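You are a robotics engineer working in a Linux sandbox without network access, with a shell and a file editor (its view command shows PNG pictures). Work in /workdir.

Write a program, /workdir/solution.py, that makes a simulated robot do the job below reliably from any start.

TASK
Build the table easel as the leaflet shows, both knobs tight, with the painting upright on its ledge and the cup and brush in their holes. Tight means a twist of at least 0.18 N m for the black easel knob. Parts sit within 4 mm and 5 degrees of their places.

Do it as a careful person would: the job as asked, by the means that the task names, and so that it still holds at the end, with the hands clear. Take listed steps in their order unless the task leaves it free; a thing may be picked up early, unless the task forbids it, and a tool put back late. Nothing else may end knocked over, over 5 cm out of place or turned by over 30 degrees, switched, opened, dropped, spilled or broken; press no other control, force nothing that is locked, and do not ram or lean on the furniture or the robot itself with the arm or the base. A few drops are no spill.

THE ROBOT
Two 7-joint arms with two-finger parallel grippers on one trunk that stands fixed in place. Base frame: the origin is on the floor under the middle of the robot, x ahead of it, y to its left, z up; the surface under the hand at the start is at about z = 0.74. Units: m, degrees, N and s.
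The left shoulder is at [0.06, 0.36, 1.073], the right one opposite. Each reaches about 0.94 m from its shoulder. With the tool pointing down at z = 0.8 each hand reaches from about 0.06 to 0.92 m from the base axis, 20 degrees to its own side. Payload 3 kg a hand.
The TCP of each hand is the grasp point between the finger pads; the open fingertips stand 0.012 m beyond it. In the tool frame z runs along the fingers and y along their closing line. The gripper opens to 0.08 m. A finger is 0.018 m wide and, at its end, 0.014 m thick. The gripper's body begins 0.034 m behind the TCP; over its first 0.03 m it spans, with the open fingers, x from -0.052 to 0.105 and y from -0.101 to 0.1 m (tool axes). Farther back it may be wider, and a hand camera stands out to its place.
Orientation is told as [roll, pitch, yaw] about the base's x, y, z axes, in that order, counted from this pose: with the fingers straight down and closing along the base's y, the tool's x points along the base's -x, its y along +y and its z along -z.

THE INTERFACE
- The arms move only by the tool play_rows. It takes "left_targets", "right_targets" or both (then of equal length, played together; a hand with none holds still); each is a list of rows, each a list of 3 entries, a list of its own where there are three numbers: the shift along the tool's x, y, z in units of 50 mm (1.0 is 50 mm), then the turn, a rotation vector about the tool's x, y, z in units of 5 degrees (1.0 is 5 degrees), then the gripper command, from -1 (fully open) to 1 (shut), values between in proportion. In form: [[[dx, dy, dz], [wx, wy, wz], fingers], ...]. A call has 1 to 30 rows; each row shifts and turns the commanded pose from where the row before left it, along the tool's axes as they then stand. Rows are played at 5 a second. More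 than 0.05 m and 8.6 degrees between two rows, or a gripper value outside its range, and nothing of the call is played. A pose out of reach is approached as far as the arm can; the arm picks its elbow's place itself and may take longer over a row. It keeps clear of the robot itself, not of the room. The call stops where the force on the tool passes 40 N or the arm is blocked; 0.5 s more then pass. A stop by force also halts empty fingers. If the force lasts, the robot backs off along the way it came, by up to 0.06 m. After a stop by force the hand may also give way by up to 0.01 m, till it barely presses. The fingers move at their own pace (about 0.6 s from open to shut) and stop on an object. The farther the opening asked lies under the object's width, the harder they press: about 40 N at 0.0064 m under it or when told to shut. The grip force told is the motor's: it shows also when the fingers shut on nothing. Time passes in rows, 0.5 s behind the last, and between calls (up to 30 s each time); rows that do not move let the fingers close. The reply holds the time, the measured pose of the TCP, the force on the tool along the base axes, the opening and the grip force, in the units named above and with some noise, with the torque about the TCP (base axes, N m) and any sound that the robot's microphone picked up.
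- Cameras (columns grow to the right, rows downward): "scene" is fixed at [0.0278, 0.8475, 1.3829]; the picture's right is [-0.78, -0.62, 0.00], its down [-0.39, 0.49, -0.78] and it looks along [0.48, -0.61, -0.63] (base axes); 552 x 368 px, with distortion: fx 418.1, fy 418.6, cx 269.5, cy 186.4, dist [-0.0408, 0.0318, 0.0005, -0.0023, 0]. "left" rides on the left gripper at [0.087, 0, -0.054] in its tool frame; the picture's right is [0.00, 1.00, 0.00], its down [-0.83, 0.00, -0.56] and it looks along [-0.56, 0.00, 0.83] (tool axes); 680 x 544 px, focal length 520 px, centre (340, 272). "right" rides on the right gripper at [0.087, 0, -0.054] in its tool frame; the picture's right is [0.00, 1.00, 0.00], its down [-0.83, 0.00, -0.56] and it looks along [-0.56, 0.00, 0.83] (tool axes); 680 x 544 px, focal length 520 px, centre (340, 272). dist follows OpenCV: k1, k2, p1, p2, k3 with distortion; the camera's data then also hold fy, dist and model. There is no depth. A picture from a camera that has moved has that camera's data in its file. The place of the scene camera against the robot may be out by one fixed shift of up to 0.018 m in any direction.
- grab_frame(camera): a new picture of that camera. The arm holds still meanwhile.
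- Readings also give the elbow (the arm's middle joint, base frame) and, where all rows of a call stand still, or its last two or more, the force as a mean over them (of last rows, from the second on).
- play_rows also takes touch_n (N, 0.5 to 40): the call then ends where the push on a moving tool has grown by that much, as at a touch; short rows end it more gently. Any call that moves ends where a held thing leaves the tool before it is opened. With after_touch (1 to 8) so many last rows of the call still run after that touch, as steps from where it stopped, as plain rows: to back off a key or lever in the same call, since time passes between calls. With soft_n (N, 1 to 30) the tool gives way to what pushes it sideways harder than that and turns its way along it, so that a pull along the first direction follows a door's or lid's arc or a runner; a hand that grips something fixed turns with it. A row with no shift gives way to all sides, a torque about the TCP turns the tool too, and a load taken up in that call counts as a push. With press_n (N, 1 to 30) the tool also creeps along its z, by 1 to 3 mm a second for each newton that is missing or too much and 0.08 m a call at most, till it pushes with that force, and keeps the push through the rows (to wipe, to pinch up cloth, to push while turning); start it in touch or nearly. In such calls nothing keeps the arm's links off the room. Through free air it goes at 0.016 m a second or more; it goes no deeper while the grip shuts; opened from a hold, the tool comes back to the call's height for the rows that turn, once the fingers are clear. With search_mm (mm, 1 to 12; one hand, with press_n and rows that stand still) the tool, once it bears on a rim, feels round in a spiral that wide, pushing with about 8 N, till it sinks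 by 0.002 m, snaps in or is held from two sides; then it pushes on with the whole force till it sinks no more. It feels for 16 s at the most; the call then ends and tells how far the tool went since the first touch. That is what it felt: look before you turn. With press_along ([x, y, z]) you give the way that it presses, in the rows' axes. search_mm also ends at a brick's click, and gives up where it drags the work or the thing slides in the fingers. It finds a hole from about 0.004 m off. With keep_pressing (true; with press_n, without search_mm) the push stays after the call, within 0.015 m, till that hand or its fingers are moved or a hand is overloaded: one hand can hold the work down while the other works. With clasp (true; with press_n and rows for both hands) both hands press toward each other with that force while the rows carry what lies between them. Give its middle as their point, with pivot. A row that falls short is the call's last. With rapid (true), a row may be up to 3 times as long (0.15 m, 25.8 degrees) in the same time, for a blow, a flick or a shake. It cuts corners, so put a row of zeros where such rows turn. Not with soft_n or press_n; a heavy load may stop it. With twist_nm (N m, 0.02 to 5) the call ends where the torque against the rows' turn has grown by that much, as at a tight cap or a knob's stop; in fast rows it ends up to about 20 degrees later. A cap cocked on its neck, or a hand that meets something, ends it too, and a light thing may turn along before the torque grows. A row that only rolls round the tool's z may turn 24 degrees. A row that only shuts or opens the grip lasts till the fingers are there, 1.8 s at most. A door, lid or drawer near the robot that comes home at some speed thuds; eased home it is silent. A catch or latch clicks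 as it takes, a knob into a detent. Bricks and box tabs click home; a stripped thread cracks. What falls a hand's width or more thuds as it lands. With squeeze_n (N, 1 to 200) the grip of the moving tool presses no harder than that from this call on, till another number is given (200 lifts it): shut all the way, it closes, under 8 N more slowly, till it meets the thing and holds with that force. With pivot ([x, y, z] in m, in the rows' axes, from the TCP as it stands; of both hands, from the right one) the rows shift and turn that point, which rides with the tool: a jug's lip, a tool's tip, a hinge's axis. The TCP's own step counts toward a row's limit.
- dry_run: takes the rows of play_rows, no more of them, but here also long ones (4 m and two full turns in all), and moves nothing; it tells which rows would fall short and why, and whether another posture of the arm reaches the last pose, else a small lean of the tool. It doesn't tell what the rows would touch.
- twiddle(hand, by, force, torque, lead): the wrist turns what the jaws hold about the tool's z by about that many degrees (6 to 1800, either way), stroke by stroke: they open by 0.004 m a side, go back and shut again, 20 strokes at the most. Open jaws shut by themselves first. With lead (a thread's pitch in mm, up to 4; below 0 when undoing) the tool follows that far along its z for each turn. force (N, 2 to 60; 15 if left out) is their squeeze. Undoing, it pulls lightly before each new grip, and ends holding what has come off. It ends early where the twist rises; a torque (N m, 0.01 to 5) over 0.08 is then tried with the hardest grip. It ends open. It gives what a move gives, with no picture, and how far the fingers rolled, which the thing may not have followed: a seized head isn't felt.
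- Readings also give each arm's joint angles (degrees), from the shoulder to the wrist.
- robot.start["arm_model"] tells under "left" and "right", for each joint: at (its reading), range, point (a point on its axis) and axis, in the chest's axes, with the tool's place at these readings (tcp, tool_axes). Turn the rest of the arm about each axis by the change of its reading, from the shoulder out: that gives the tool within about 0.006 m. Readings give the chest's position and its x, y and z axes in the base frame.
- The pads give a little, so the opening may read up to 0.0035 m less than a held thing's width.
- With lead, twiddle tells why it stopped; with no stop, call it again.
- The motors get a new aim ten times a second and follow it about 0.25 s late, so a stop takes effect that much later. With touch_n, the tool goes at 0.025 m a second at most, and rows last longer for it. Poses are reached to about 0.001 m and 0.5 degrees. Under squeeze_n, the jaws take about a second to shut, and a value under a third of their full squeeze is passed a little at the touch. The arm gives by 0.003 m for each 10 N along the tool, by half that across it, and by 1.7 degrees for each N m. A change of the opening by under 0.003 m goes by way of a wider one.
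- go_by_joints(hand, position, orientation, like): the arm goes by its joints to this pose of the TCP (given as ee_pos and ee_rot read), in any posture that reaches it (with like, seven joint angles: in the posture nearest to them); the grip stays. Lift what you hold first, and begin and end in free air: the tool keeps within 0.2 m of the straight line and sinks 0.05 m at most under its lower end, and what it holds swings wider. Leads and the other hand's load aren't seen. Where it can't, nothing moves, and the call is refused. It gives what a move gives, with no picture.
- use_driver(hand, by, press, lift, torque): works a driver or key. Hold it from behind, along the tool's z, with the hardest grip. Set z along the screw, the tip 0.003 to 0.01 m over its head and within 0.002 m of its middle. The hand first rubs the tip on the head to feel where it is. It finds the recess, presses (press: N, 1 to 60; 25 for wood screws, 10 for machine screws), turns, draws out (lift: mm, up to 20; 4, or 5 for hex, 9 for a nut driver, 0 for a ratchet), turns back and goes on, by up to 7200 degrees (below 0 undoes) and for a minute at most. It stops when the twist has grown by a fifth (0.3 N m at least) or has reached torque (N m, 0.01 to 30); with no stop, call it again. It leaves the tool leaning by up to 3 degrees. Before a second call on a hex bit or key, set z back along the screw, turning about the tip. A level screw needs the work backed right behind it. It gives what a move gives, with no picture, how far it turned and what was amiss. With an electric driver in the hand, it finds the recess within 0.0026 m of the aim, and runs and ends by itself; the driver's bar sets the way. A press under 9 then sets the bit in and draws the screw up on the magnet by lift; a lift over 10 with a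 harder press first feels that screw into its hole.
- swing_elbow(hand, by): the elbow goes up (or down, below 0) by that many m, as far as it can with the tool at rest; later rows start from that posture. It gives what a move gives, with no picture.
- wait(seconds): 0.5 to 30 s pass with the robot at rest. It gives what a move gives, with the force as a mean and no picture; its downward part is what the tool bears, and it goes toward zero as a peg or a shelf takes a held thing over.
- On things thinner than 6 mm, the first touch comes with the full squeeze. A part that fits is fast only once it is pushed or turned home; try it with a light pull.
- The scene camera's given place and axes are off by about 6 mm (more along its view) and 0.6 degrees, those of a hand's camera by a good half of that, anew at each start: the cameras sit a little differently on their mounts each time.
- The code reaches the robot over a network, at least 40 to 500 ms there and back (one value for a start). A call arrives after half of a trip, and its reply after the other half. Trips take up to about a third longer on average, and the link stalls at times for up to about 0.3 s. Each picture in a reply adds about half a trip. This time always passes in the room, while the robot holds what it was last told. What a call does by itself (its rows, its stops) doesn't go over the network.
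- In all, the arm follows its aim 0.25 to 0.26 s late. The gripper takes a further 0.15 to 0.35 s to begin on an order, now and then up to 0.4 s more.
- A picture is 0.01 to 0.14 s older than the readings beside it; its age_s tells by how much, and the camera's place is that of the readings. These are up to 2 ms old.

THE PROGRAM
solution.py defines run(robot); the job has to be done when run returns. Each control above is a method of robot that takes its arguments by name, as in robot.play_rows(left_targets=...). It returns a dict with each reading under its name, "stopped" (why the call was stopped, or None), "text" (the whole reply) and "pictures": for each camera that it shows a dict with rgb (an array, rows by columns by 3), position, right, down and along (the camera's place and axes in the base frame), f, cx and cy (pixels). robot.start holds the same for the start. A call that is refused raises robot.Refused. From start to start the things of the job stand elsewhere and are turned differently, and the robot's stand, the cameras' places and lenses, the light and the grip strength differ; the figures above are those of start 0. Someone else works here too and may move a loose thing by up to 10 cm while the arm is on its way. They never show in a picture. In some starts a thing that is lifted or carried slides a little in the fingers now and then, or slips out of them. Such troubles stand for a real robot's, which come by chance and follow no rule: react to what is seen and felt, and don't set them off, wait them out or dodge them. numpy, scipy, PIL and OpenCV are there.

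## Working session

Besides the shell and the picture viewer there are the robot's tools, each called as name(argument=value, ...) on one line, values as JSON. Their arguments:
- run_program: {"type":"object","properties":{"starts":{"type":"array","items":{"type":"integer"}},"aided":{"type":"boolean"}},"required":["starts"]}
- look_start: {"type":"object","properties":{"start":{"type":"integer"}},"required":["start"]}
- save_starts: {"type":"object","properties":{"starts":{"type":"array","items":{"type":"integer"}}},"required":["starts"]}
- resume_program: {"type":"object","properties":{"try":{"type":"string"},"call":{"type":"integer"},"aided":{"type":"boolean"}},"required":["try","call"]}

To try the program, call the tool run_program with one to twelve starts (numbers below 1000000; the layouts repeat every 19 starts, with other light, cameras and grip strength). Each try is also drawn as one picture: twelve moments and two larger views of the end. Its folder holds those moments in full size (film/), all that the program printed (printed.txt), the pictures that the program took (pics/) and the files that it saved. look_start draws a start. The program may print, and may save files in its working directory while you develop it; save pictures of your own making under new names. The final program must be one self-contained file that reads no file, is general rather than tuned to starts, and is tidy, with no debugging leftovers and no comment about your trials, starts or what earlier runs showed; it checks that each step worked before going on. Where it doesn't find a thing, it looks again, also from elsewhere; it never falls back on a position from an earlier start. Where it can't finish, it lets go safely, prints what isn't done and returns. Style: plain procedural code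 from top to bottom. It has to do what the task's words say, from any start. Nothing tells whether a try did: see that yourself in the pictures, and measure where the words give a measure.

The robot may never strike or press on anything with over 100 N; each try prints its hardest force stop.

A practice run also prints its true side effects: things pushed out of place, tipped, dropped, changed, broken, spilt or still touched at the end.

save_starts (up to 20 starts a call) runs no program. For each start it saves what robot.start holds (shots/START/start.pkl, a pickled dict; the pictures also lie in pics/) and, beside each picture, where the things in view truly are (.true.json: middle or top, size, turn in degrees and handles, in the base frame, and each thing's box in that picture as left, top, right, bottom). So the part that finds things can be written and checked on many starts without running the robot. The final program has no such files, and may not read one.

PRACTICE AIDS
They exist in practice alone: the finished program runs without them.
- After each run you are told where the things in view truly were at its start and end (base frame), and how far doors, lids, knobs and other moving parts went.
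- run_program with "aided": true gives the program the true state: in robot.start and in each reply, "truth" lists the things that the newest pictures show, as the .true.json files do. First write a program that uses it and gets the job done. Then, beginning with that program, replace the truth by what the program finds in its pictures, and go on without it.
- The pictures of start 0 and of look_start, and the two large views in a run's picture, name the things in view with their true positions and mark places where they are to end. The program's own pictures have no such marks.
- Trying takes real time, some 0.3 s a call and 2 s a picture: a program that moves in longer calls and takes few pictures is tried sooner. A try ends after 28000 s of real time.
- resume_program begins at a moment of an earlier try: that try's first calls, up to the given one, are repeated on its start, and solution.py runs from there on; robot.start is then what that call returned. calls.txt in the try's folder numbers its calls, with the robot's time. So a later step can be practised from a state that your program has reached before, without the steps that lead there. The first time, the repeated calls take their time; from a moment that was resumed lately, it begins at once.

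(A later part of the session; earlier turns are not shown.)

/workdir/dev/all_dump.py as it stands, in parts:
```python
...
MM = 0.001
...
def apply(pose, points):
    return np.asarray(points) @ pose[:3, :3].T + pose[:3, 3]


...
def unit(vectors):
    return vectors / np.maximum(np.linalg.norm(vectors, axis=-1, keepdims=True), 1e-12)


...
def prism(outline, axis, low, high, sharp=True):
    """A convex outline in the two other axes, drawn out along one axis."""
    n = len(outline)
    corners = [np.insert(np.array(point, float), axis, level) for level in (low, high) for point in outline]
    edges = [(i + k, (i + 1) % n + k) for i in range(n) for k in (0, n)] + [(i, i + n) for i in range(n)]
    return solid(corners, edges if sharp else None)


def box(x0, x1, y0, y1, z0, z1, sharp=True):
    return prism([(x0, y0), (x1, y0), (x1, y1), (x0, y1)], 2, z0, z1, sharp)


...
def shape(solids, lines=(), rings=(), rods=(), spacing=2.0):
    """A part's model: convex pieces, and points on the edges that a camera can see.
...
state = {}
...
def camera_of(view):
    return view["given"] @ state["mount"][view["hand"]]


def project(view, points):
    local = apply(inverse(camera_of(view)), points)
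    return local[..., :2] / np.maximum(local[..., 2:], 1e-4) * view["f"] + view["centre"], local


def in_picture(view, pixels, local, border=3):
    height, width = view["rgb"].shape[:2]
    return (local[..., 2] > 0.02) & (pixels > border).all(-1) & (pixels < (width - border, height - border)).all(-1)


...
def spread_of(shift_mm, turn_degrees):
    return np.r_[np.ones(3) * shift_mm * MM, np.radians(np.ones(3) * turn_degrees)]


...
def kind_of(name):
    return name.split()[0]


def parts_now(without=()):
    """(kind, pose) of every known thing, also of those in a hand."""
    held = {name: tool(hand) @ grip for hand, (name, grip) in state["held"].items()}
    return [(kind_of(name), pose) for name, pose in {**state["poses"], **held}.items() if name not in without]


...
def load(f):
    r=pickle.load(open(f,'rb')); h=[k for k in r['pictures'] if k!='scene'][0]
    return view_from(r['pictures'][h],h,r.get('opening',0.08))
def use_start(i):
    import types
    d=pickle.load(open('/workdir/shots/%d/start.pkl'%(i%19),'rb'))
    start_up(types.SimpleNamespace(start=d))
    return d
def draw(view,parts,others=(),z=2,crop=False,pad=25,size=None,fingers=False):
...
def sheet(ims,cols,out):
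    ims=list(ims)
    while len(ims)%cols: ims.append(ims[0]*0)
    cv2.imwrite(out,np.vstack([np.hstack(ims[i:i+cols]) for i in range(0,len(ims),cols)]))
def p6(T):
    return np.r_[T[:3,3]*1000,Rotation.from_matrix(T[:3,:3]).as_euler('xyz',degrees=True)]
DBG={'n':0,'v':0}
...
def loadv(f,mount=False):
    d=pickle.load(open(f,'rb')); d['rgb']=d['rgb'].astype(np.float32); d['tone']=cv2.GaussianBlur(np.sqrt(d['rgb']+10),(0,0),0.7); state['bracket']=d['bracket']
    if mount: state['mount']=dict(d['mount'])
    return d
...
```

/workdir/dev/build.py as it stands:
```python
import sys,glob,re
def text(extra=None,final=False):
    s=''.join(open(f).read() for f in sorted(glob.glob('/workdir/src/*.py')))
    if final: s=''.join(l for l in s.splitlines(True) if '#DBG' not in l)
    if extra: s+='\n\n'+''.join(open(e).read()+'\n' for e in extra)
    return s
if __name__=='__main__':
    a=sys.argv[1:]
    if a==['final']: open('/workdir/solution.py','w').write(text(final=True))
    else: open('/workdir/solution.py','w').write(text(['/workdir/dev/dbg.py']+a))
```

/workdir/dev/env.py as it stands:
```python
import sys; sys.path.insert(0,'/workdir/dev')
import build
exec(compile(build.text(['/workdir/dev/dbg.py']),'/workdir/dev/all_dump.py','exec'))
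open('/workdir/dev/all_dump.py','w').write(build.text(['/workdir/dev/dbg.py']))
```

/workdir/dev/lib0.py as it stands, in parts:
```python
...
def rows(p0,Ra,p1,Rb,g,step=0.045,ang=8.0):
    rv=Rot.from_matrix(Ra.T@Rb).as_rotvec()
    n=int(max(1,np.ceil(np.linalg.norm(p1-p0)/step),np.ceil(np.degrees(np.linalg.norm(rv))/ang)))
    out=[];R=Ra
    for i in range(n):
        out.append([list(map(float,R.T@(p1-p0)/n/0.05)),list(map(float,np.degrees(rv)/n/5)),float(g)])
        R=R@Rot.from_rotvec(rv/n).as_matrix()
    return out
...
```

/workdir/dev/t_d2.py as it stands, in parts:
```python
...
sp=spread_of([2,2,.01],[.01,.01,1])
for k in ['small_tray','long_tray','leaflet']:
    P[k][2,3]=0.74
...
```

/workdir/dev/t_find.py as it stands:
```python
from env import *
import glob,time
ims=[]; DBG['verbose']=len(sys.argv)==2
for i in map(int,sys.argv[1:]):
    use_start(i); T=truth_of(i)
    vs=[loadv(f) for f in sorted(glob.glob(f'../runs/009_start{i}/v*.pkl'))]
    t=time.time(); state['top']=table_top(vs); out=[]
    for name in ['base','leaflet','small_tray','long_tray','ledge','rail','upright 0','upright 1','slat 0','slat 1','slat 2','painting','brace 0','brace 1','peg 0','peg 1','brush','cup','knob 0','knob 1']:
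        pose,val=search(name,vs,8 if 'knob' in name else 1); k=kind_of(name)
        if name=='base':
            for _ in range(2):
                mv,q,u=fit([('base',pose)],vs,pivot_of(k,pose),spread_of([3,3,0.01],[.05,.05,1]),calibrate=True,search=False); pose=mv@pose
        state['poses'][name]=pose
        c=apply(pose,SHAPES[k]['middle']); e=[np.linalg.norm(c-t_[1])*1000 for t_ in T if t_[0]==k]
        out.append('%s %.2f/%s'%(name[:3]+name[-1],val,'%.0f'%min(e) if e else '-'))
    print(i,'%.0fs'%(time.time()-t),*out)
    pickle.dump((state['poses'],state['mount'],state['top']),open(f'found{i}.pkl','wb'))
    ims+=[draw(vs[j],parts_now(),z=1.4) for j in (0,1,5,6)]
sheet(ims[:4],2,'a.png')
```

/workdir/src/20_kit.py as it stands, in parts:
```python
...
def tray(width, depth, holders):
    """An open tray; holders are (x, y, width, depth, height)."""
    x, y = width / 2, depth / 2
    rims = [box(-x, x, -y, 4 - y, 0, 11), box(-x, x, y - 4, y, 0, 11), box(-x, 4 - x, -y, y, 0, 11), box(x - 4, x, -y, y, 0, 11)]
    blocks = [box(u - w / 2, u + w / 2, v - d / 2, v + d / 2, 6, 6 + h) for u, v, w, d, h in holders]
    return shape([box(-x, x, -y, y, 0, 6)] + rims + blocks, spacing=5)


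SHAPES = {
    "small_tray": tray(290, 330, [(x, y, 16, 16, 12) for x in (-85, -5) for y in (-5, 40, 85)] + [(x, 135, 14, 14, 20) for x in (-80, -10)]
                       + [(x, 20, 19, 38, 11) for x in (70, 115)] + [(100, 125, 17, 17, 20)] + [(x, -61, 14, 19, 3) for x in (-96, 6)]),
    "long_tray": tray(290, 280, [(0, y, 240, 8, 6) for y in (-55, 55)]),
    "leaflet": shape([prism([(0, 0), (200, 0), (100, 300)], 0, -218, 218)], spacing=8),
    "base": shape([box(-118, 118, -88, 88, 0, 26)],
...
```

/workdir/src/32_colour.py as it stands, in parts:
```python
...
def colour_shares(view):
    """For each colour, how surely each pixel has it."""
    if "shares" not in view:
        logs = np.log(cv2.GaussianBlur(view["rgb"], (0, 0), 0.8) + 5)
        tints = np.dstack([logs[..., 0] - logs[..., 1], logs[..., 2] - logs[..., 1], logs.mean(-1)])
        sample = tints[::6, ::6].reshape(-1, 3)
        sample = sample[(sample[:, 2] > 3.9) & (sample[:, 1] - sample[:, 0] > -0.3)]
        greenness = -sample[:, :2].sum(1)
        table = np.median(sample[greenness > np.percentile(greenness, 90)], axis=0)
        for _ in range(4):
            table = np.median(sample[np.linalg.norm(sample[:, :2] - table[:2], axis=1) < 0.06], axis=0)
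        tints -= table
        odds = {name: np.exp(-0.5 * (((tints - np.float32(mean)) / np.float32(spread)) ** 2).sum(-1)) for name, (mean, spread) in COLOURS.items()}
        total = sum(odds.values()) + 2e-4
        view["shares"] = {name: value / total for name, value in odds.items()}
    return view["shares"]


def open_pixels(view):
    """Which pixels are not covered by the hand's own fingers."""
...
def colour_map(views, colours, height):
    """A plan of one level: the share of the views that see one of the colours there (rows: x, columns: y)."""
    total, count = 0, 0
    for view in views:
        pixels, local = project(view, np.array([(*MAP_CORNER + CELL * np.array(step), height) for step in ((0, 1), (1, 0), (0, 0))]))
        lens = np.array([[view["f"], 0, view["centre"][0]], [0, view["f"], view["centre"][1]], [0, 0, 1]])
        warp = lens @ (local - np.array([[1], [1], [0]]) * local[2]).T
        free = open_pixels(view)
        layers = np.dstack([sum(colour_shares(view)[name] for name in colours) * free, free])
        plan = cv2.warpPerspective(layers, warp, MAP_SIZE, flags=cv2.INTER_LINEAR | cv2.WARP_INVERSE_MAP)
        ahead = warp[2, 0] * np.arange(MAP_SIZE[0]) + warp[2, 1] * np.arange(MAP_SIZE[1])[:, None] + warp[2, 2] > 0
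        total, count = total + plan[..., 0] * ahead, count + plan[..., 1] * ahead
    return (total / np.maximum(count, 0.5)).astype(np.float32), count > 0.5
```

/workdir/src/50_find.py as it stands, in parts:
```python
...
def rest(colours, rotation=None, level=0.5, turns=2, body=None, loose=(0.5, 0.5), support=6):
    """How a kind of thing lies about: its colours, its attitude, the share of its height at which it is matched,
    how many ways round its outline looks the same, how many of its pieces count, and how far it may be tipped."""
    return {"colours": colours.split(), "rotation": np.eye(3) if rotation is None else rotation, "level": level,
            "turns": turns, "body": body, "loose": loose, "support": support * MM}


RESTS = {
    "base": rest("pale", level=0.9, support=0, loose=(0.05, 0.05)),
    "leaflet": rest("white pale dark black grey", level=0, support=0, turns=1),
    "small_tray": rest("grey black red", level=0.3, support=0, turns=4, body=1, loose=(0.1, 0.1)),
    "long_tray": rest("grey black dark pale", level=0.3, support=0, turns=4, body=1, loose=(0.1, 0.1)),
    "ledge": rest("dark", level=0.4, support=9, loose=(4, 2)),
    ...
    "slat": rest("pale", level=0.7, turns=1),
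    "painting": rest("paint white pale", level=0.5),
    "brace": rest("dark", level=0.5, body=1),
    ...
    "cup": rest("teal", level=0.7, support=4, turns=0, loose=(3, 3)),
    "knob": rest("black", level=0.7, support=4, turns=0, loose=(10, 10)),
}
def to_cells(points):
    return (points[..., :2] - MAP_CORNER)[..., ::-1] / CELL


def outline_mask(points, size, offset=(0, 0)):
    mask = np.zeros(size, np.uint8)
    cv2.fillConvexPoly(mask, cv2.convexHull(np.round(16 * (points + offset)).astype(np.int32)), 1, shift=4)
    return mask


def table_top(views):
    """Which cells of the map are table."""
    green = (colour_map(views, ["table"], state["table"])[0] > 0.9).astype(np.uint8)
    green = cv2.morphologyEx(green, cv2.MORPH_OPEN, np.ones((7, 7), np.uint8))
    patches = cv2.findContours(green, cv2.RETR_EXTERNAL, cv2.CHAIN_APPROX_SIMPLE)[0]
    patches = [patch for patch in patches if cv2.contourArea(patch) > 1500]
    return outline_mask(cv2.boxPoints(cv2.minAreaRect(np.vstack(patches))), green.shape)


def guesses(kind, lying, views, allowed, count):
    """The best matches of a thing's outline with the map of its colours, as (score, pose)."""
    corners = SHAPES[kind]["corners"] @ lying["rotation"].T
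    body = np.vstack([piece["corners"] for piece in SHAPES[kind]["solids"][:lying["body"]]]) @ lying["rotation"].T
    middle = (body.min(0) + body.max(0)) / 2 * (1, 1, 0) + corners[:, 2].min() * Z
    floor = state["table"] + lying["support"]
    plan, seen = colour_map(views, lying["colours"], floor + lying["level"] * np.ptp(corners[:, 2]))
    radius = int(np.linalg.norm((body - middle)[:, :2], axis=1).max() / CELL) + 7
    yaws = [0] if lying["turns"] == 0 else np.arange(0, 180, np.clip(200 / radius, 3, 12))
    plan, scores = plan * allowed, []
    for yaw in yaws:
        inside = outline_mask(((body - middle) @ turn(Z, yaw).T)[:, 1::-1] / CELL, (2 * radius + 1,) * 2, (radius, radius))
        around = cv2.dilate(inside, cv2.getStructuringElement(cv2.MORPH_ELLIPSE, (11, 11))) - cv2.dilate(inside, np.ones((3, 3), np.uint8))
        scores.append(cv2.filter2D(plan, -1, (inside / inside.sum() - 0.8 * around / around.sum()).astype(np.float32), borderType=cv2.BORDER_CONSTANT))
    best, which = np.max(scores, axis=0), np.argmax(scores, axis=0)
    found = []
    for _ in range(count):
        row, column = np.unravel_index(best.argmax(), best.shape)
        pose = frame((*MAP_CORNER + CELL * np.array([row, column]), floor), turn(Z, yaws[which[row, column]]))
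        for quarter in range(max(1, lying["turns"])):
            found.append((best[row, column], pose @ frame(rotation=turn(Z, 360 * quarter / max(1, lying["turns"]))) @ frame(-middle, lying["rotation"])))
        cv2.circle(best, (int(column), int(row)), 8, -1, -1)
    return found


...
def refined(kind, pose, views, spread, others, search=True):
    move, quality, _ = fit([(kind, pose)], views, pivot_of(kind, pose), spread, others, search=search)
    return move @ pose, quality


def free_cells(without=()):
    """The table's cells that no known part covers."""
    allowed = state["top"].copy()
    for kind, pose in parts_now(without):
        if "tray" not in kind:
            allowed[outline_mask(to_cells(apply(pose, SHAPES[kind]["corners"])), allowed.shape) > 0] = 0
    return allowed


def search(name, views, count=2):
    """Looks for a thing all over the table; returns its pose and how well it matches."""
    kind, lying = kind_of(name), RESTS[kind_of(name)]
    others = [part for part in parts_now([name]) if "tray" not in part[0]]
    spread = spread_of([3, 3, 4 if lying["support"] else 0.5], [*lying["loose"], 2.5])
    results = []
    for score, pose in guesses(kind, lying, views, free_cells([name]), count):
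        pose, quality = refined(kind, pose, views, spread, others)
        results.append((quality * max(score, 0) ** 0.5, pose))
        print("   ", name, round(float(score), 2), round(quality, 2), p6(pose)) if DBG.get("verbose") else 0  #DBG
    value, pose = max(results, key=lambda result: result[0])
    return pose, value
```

```bash
cd /workdir; python3 - <<'E'
s=open('/workdir/src/20_kit.py').read()
s=s.replace('(100, 300)]','(165, 300)]').replace('0, 11), box','0, 10), box').replace('0, 11)]','0, 10)]')
s=s.replace('for x in (-80, -10)]','for x in (-77, -13)]').replace('for x in (-96, 6)])','for x in (-96, 6)])')
open('/workdir/src/20_kit.py','w').write(s)
s=open('/workdir/src/50_find.py').read()
s=s.replace('level=0, support=0, turns=1)','level=0, support=0)')
s=s.replace('rest("paint white pale", level=0.5)','rest("paint white", level=0.5)')
a=s.index('def search(')
s=s[:a]+'''def flower_share(pose, views):
    """How much more paint the views show on the painting's front than on its back."""
    points = apply(pose, np.array([(x, 0, z) for x in np.linspace(-45, 45, 7) for z in np.linspace(30, 140, 7)]) * MM)
    balance = 0.0
    for view in views:
        pixels, local = project(view, points)
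        pixels = pixels[in_picture(view, pixels, local)].astype(int)
        facing = unit(points.mean(0) - camera_of(view)[:3, 3]) @ pose[:3, 1]
        balance += facing * colour_shares(view)["paint"][pixels[:, 1], pixels[:, 0]].sum() / len(points)
    return balance


def search(name, views, within=None):
    """Looks for a thing on the table, or within an outline; returns its pose and how well it matches."""
    kind, lying = kind_of(name), RESTS[kind_of(name)]
    others = [part for part in parts_now([name]) if "tray" not in part[0]]
    allowed = free_cells([name])
    if within is not None:
        allowed &= outline_mask(to_cells(within), allowed.shape)
    spread = spread_of([3, 3, 4 if lying["support"] else 0.5], [*lying["loose"], 2.5])
    results = []
    for score, pose in guesses(kind, lying, views, allowed, {"knob": 6, "painting": 3}.get(kind, 1)):
        if kind != "painting" or flower_share(pose, views) >= 0:
            pose, quality = refined(kind, pose, views, spread, others)
            results.append((quality * max(score, 0) ** 0.5, pose))
            print("   ", name, round(float(score), 2), round(quality, 2), p6(pose)) if DBG.get("verbose") else 0  #DBG
    value, pose = max(results, key=lambda result: result[0])
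    return pose, value
'''
s=s.replace('''    radius = int(np.linalg.norm(''','''    rows, columns = np.nonzero(allowed)
    radius = int(np.linalg.norm(''')
s=s.replace('''    plan, scores = plan * allowed, []
''','''    top, left = max(0, rows.min() - 10), max(0, columns.min() - 10)
    plan, scores = (plan * allowed)[top:rows.max() + 10, left:columns.max() + 10], []
''').replace('np.array([row, column]), floor)','np.array([row + top, column + left]), floor)').replace('plan, seen = colour_map(views, lying["colours"], floor + lying["level"] * np.ptp(corners[:, 2]))','plan = colour_map(views, lying["colours"], floor + lying["level"] * np.ptp(corners[:, 2]))').replace('state["table"])[0] > 0.9','state["table"]) > 0.9')
open('/workdir/src/50_find.py','w').write(s)
s=open('/workdir/src/32_colour.py').read()
s=s.replace('.astype(np.float32), count > 0.5','.astype(np.float32)')
s=s.replace('''        free = open_pixels(view)
''','''        free = view["free"] = view["free"] if "free" in view else open_pixels(view)
''')
open('/workdir/src/32_colour.py','w').write(s)
s=open('/workdir/dev/t_find.py').read()
s=s.replace("search(name,vs,8 if 'knob' in name else 1)","search(name,vs,apply(state['poses']['small_tray'],SHAPES['small_tray']['corners']) if kind_of(name) in ('slat','painting','brace','peg','brush') else None)")
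s=s.replace("'%s %.2f/%s'%(name[:3]+name[-1],val,","'%s%d/%s'%(name[:2],val*100,")
open('/workdir/dev/t_find.py','w').write(s)
E
cd dev; export OMP_NUM_THREADS=1 OPENBLAS_NUM_THREADS=1; (python3 t_find.py 0 1 2 3 4 5 > o1.txt &  python3 t_find.py 7 8 10 13 14 18 > o2.txt; wait); cat o1.txt o2.txt
```

```text
0 18s ba62/2 le45/- sm65/- lo66/- le80/3 ra73/2 up84/2 up87/3 sl76/4 sl69/4 sl67/4 pa69/3 br68/5 br70/4 pe85/3 pe83/4 br76/2 cu79/4 kn84/255 kn78/4
1 19s ba73/2 le49/- sm69/- lo56/- le80/1 ra60/5 up87/1 up83/1 sl75/1 sl74/2 sl69/1 pa52/3 br82/2 br75/2 pe90/2 pe87/1 br79/2 cu80/2 kn69/2 kn38/81
2 17s ba66/2 le45/- sm69/- lo74/- le80/4 ra82/3 up81/4 up84/4 sl70/3 sl71/3 sl75/3 pa48/2 br78/3 br78/3 pe91/2 pe83/2 br81/1 cu81/2 kn74/2 kn66/237
3 19s ba49/5 le47/- sm59/- lo82/- le89/5 ra83/5 up81/4 up84/3 sl77/3 sl76/3 sl68/3 pa54/4 br68/4 br65/4 pe83/4 pe84/4 br77/3 cu75/4 kn81/3 kn73/94
4 16s ba67/2 le68/- sm65/- lo73/- le81/1 ra83/2 up82/2 up78/2 sl78/1 sl71/1 sl64/1 pa76/1 br81/1 br75/1 pe89/1 pe89/1 br82/1 cu84/1 kn76/3 kn71/54
5 18s ba51/2 le20/- sm70/- lo72/- le82/1 ra87/2 up82/1 up78/1 sl80/2 sl74/1 sl72/1 pa70/2 br80/2 br75/2 pe91/2 pe85/2 br82/0 cu71/2 kn85/1 kn82/169
7 16s ba58/1 le68/- sm72/- lo69/- le78/2 ra81/1 up80/2 up82/2 sl77/2 sl72/2 sl69/2 pa73/2 br77/2 br74/2 pe87/2 pe83/2 br81/1 cu80/1 kn67/188 kn65/2
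8 18s ba61/2 le50/- sm70/- lo76/- le81/3 ra89/3 up83/3 up86/3 sl74/3 sl70/3 sl69/3 pa73/3 br75/3 br75/3 pe89/3 pe86/3 br81/3 cu78/4 kn80/4 kn37/141
10 15s ba62/2 le50/- sm70/- lo74/- le83/3 ra81/3 up81/3 up83/4 sl73/3 sl72/3 sl69/3 pa57/2 br78/2 br75/2 pe87/2 pe84/2 br81/2 cu82/2 kn90/5 kn71/292
13 17s ba58/1 le63/- sm69/- lo69/- le81/2 ra84/2 up82/1 up81/2 sl74/2 sl68/2 sl64/3 pa73/6 br78/2 br71/3 pe87/2 pe85/2 br82/2 cu80/2 kn75/3 kn71/218
14 19s ba52/1 le62/- sm72/- lo72/- le81/2 ra88/2 up81/2 up82/2 sl78/1 sl69/1 sl65/1 pa75/4 br81/0 br77/0 pe89/1 pe89/1 br84/1 cu81/0 kn80/3 kn29/447
18 17s ba49/3 le54/- sm69/- lo73/- le83/2 ra86/2 up86/2 up80/2 sl71/2 sl68/2 sl62/2 pa71/1 br73/2 br71/3 pe88/2 pe85/2 br82/2 cu83/3 kn81/300 kn78/2
```

```bash
cd /workdir/dev; cat > t_s.py <<'E'
from env import *
import glob
ims=[]
for a in sys.argv[1:]:
    i,js=a.split(':'); i=int(i); use_start(i)
    state['poses'],state['mount'],top=pickle.load(open(f'found{i}.pkl','rb'))
    for j in js:
        ims.append(draw(loadv(f'../runs/009_start{i}/v00{j}.pkl'),[p for p in parts_now() if p[0] in ('knob','leaflet','rail')],z=0.8))
sheet(ims,3,'a.png')
E
python3 t_s.py 1:256 8:156 14:256 5:267
```

```text
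(no output)
```

View /workdir/dev/a.png

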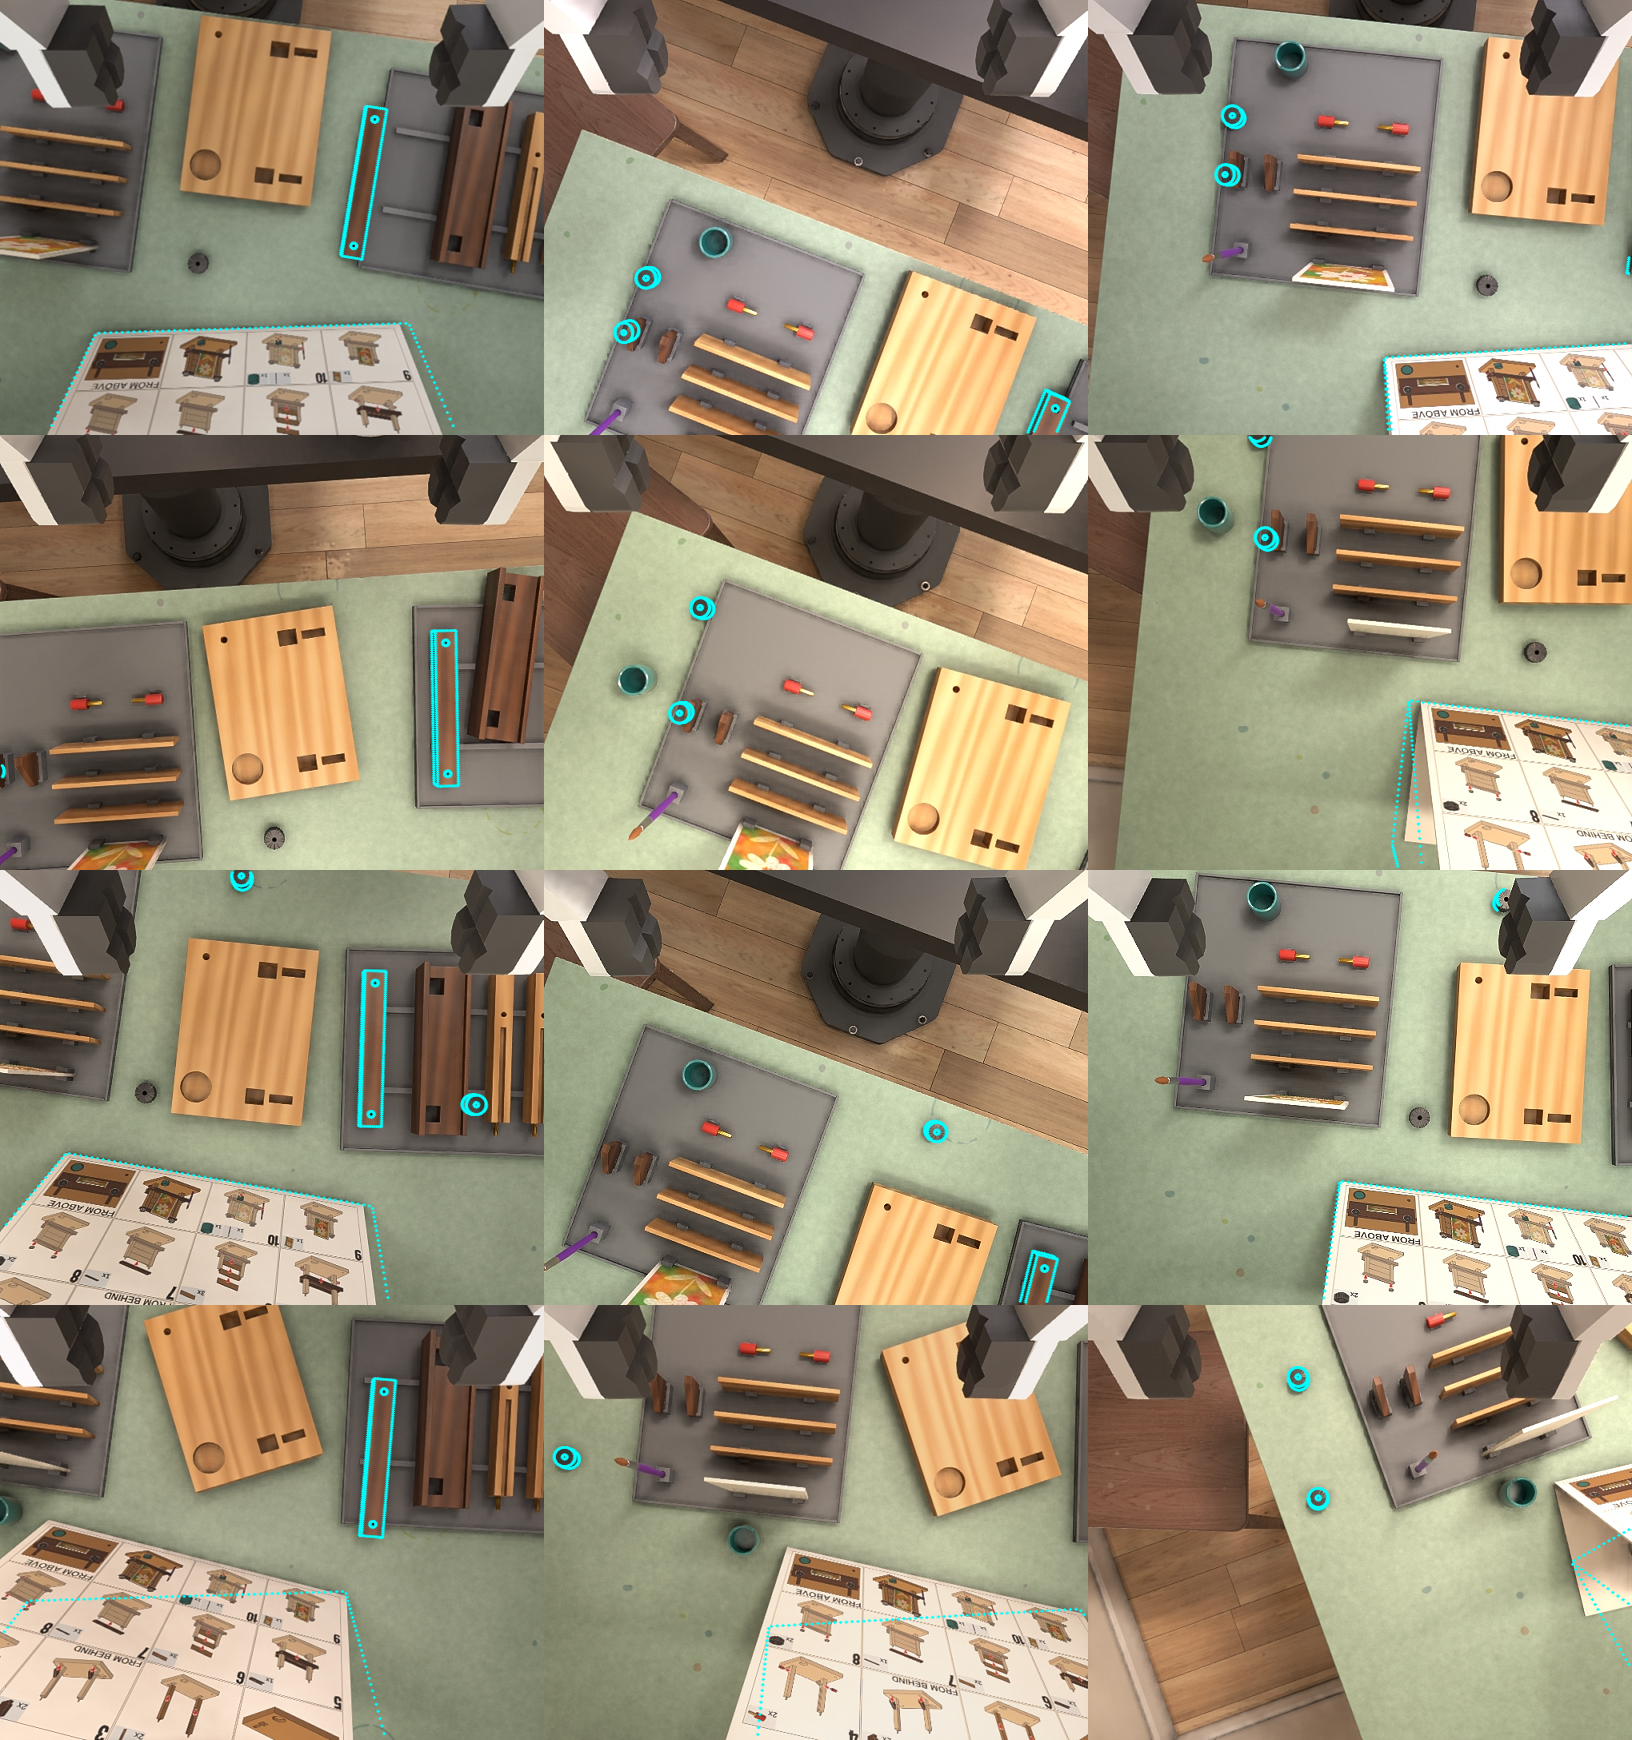

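```bash
cd /workdir; python3 - <<'E'
s=open('/workdir/src/32_colour.py').read()
s=s.replace('''        view["shares"] = {name: value / total for name, value in odds.items()}
''','''        shares = view["shares"] = {name: value / total for name, value in odds.items()}
        dimmer = cv2.morphologyEx(cv2.GaussianBlur(tints[..., 2], (0, 0), 1.5), cv2.MORPH_BLACKHAT, np.ones((61, 61), np.uint8))
        shares["dim"] = (shares["grey"] + shares["black"]) * np.clip(dimmer / 0.45, 0, 1)
''')
open('/workdir/src/32_colour.py','w').write(s)
s=open('/workdir/src/20_kit.py').read()
s=s.replace('shape([prism([(0, 0), (200, 0), (165, 300)]','shape([box(-218, 218, 0, 30, -1, 0, sharp=False), prism([(0, 0), (200, 0), (165, 300)]')
open('/workdir/src/20_kit.py','w').write(s)
s=open('/workdir/src/50_find.py').read()
s=s.replace('rest("black", level=0.7','rest("dim", level=0.7').replace('level=0, support=0)','level=0, support=0, body=1)')
s=s.replace('''def free_cells(without=()):
    """The table's cells that no known part covers."""
    allowed = state["top"].copy()
    for kind, pose in parts_now(without):
        if "tray" not in kind:
''','''def free_cells(without, trays):
    """The table's cells that no known part covers; trays count as free if asked."""
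    allowed = state["top"].copy()
    for kind, pose in parts_now(without):
        if not (trays and "tray" in kind):
''').replace('free_cells([name])','free_cells([name], lying["support"] > 0)').replace('{"knob": 6, "painting": 3}','{"knob": 6, "painting": 3, "leaflet": 3}').replace("(int(column), int(row)), 8, -1, -1)","(int(column), int(row)), max(8, radius // 6), -1, -1)")
open('/workdir/src/50_find.py','w').write(s)
s=open('/workdir/dev/t_find.py').read()
s=s.replace("'leaflet','small_tray','long_tray'","'small_tray','long_tray','leaflet'")
open('/workdir/dev/t_find.py','w').write(s)
E
cd dev; export OMP_NUM_THREADS=1 OPENBLAS_NUM_THREADS=1; (python3 t_find.py 0 1 2 3 4 5 > o1.txt &  python3 t_find.py 7 8 10 13 14 18 > o2.txt; wait); cat o1.txt o2.txt | cut -d' ' -f1-8,21-
```

```text
0 17s ba62/2 sm65/- lo66/- le46/- le80/3 ra73/2 kn91/255 kn89/4
1 16s ba73/2 sm69/- lo56/- le56/- le80/1 ra60/5 kn89/417 kn68/2
2 15s ba66/2 sm69/- lo74/- le45/- le80/4 ra82/3 kn87/237 kn79/2
3 13s ba49/5 sm59/- lo82/- le42/- le89/5 ra83/5 kn86/3 kn86/94
4 14s ba67/2 sm65/- lo73/- le57/- le81/1 ra83/2 kn88/3 kn87/54
5 16s ba51/2 sm70/- lo72/- le53/- le82/1 ra87/2 kn89/1 kn88/169
7 18s ba58/1 sm72/- lo69/- le50/- le78/2 ra81/1 kn46/187 kn29/782
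8 15s ba61/2 sm70/- lo76/- le49/- le81/3 ra89/3 kn91/475 kn78/4
10 15s ba62/2 sm70/- lo74/- le49/- le83/3 ra81/3 kn91/5 kn85/292
13 13s ba58/1 sm69/- lo69/- le54/- le81/2 ra84/2 kn90/218 kn88/3
14 14s ba52/1 sm72/- lo72/- le53/- le81/2 ra88/2 kn92/3 kn89/325
18 16s ba49/3 sm69/- lo73/- le50/- le83/2 ra86/2 kn89/300 kn86/2
```

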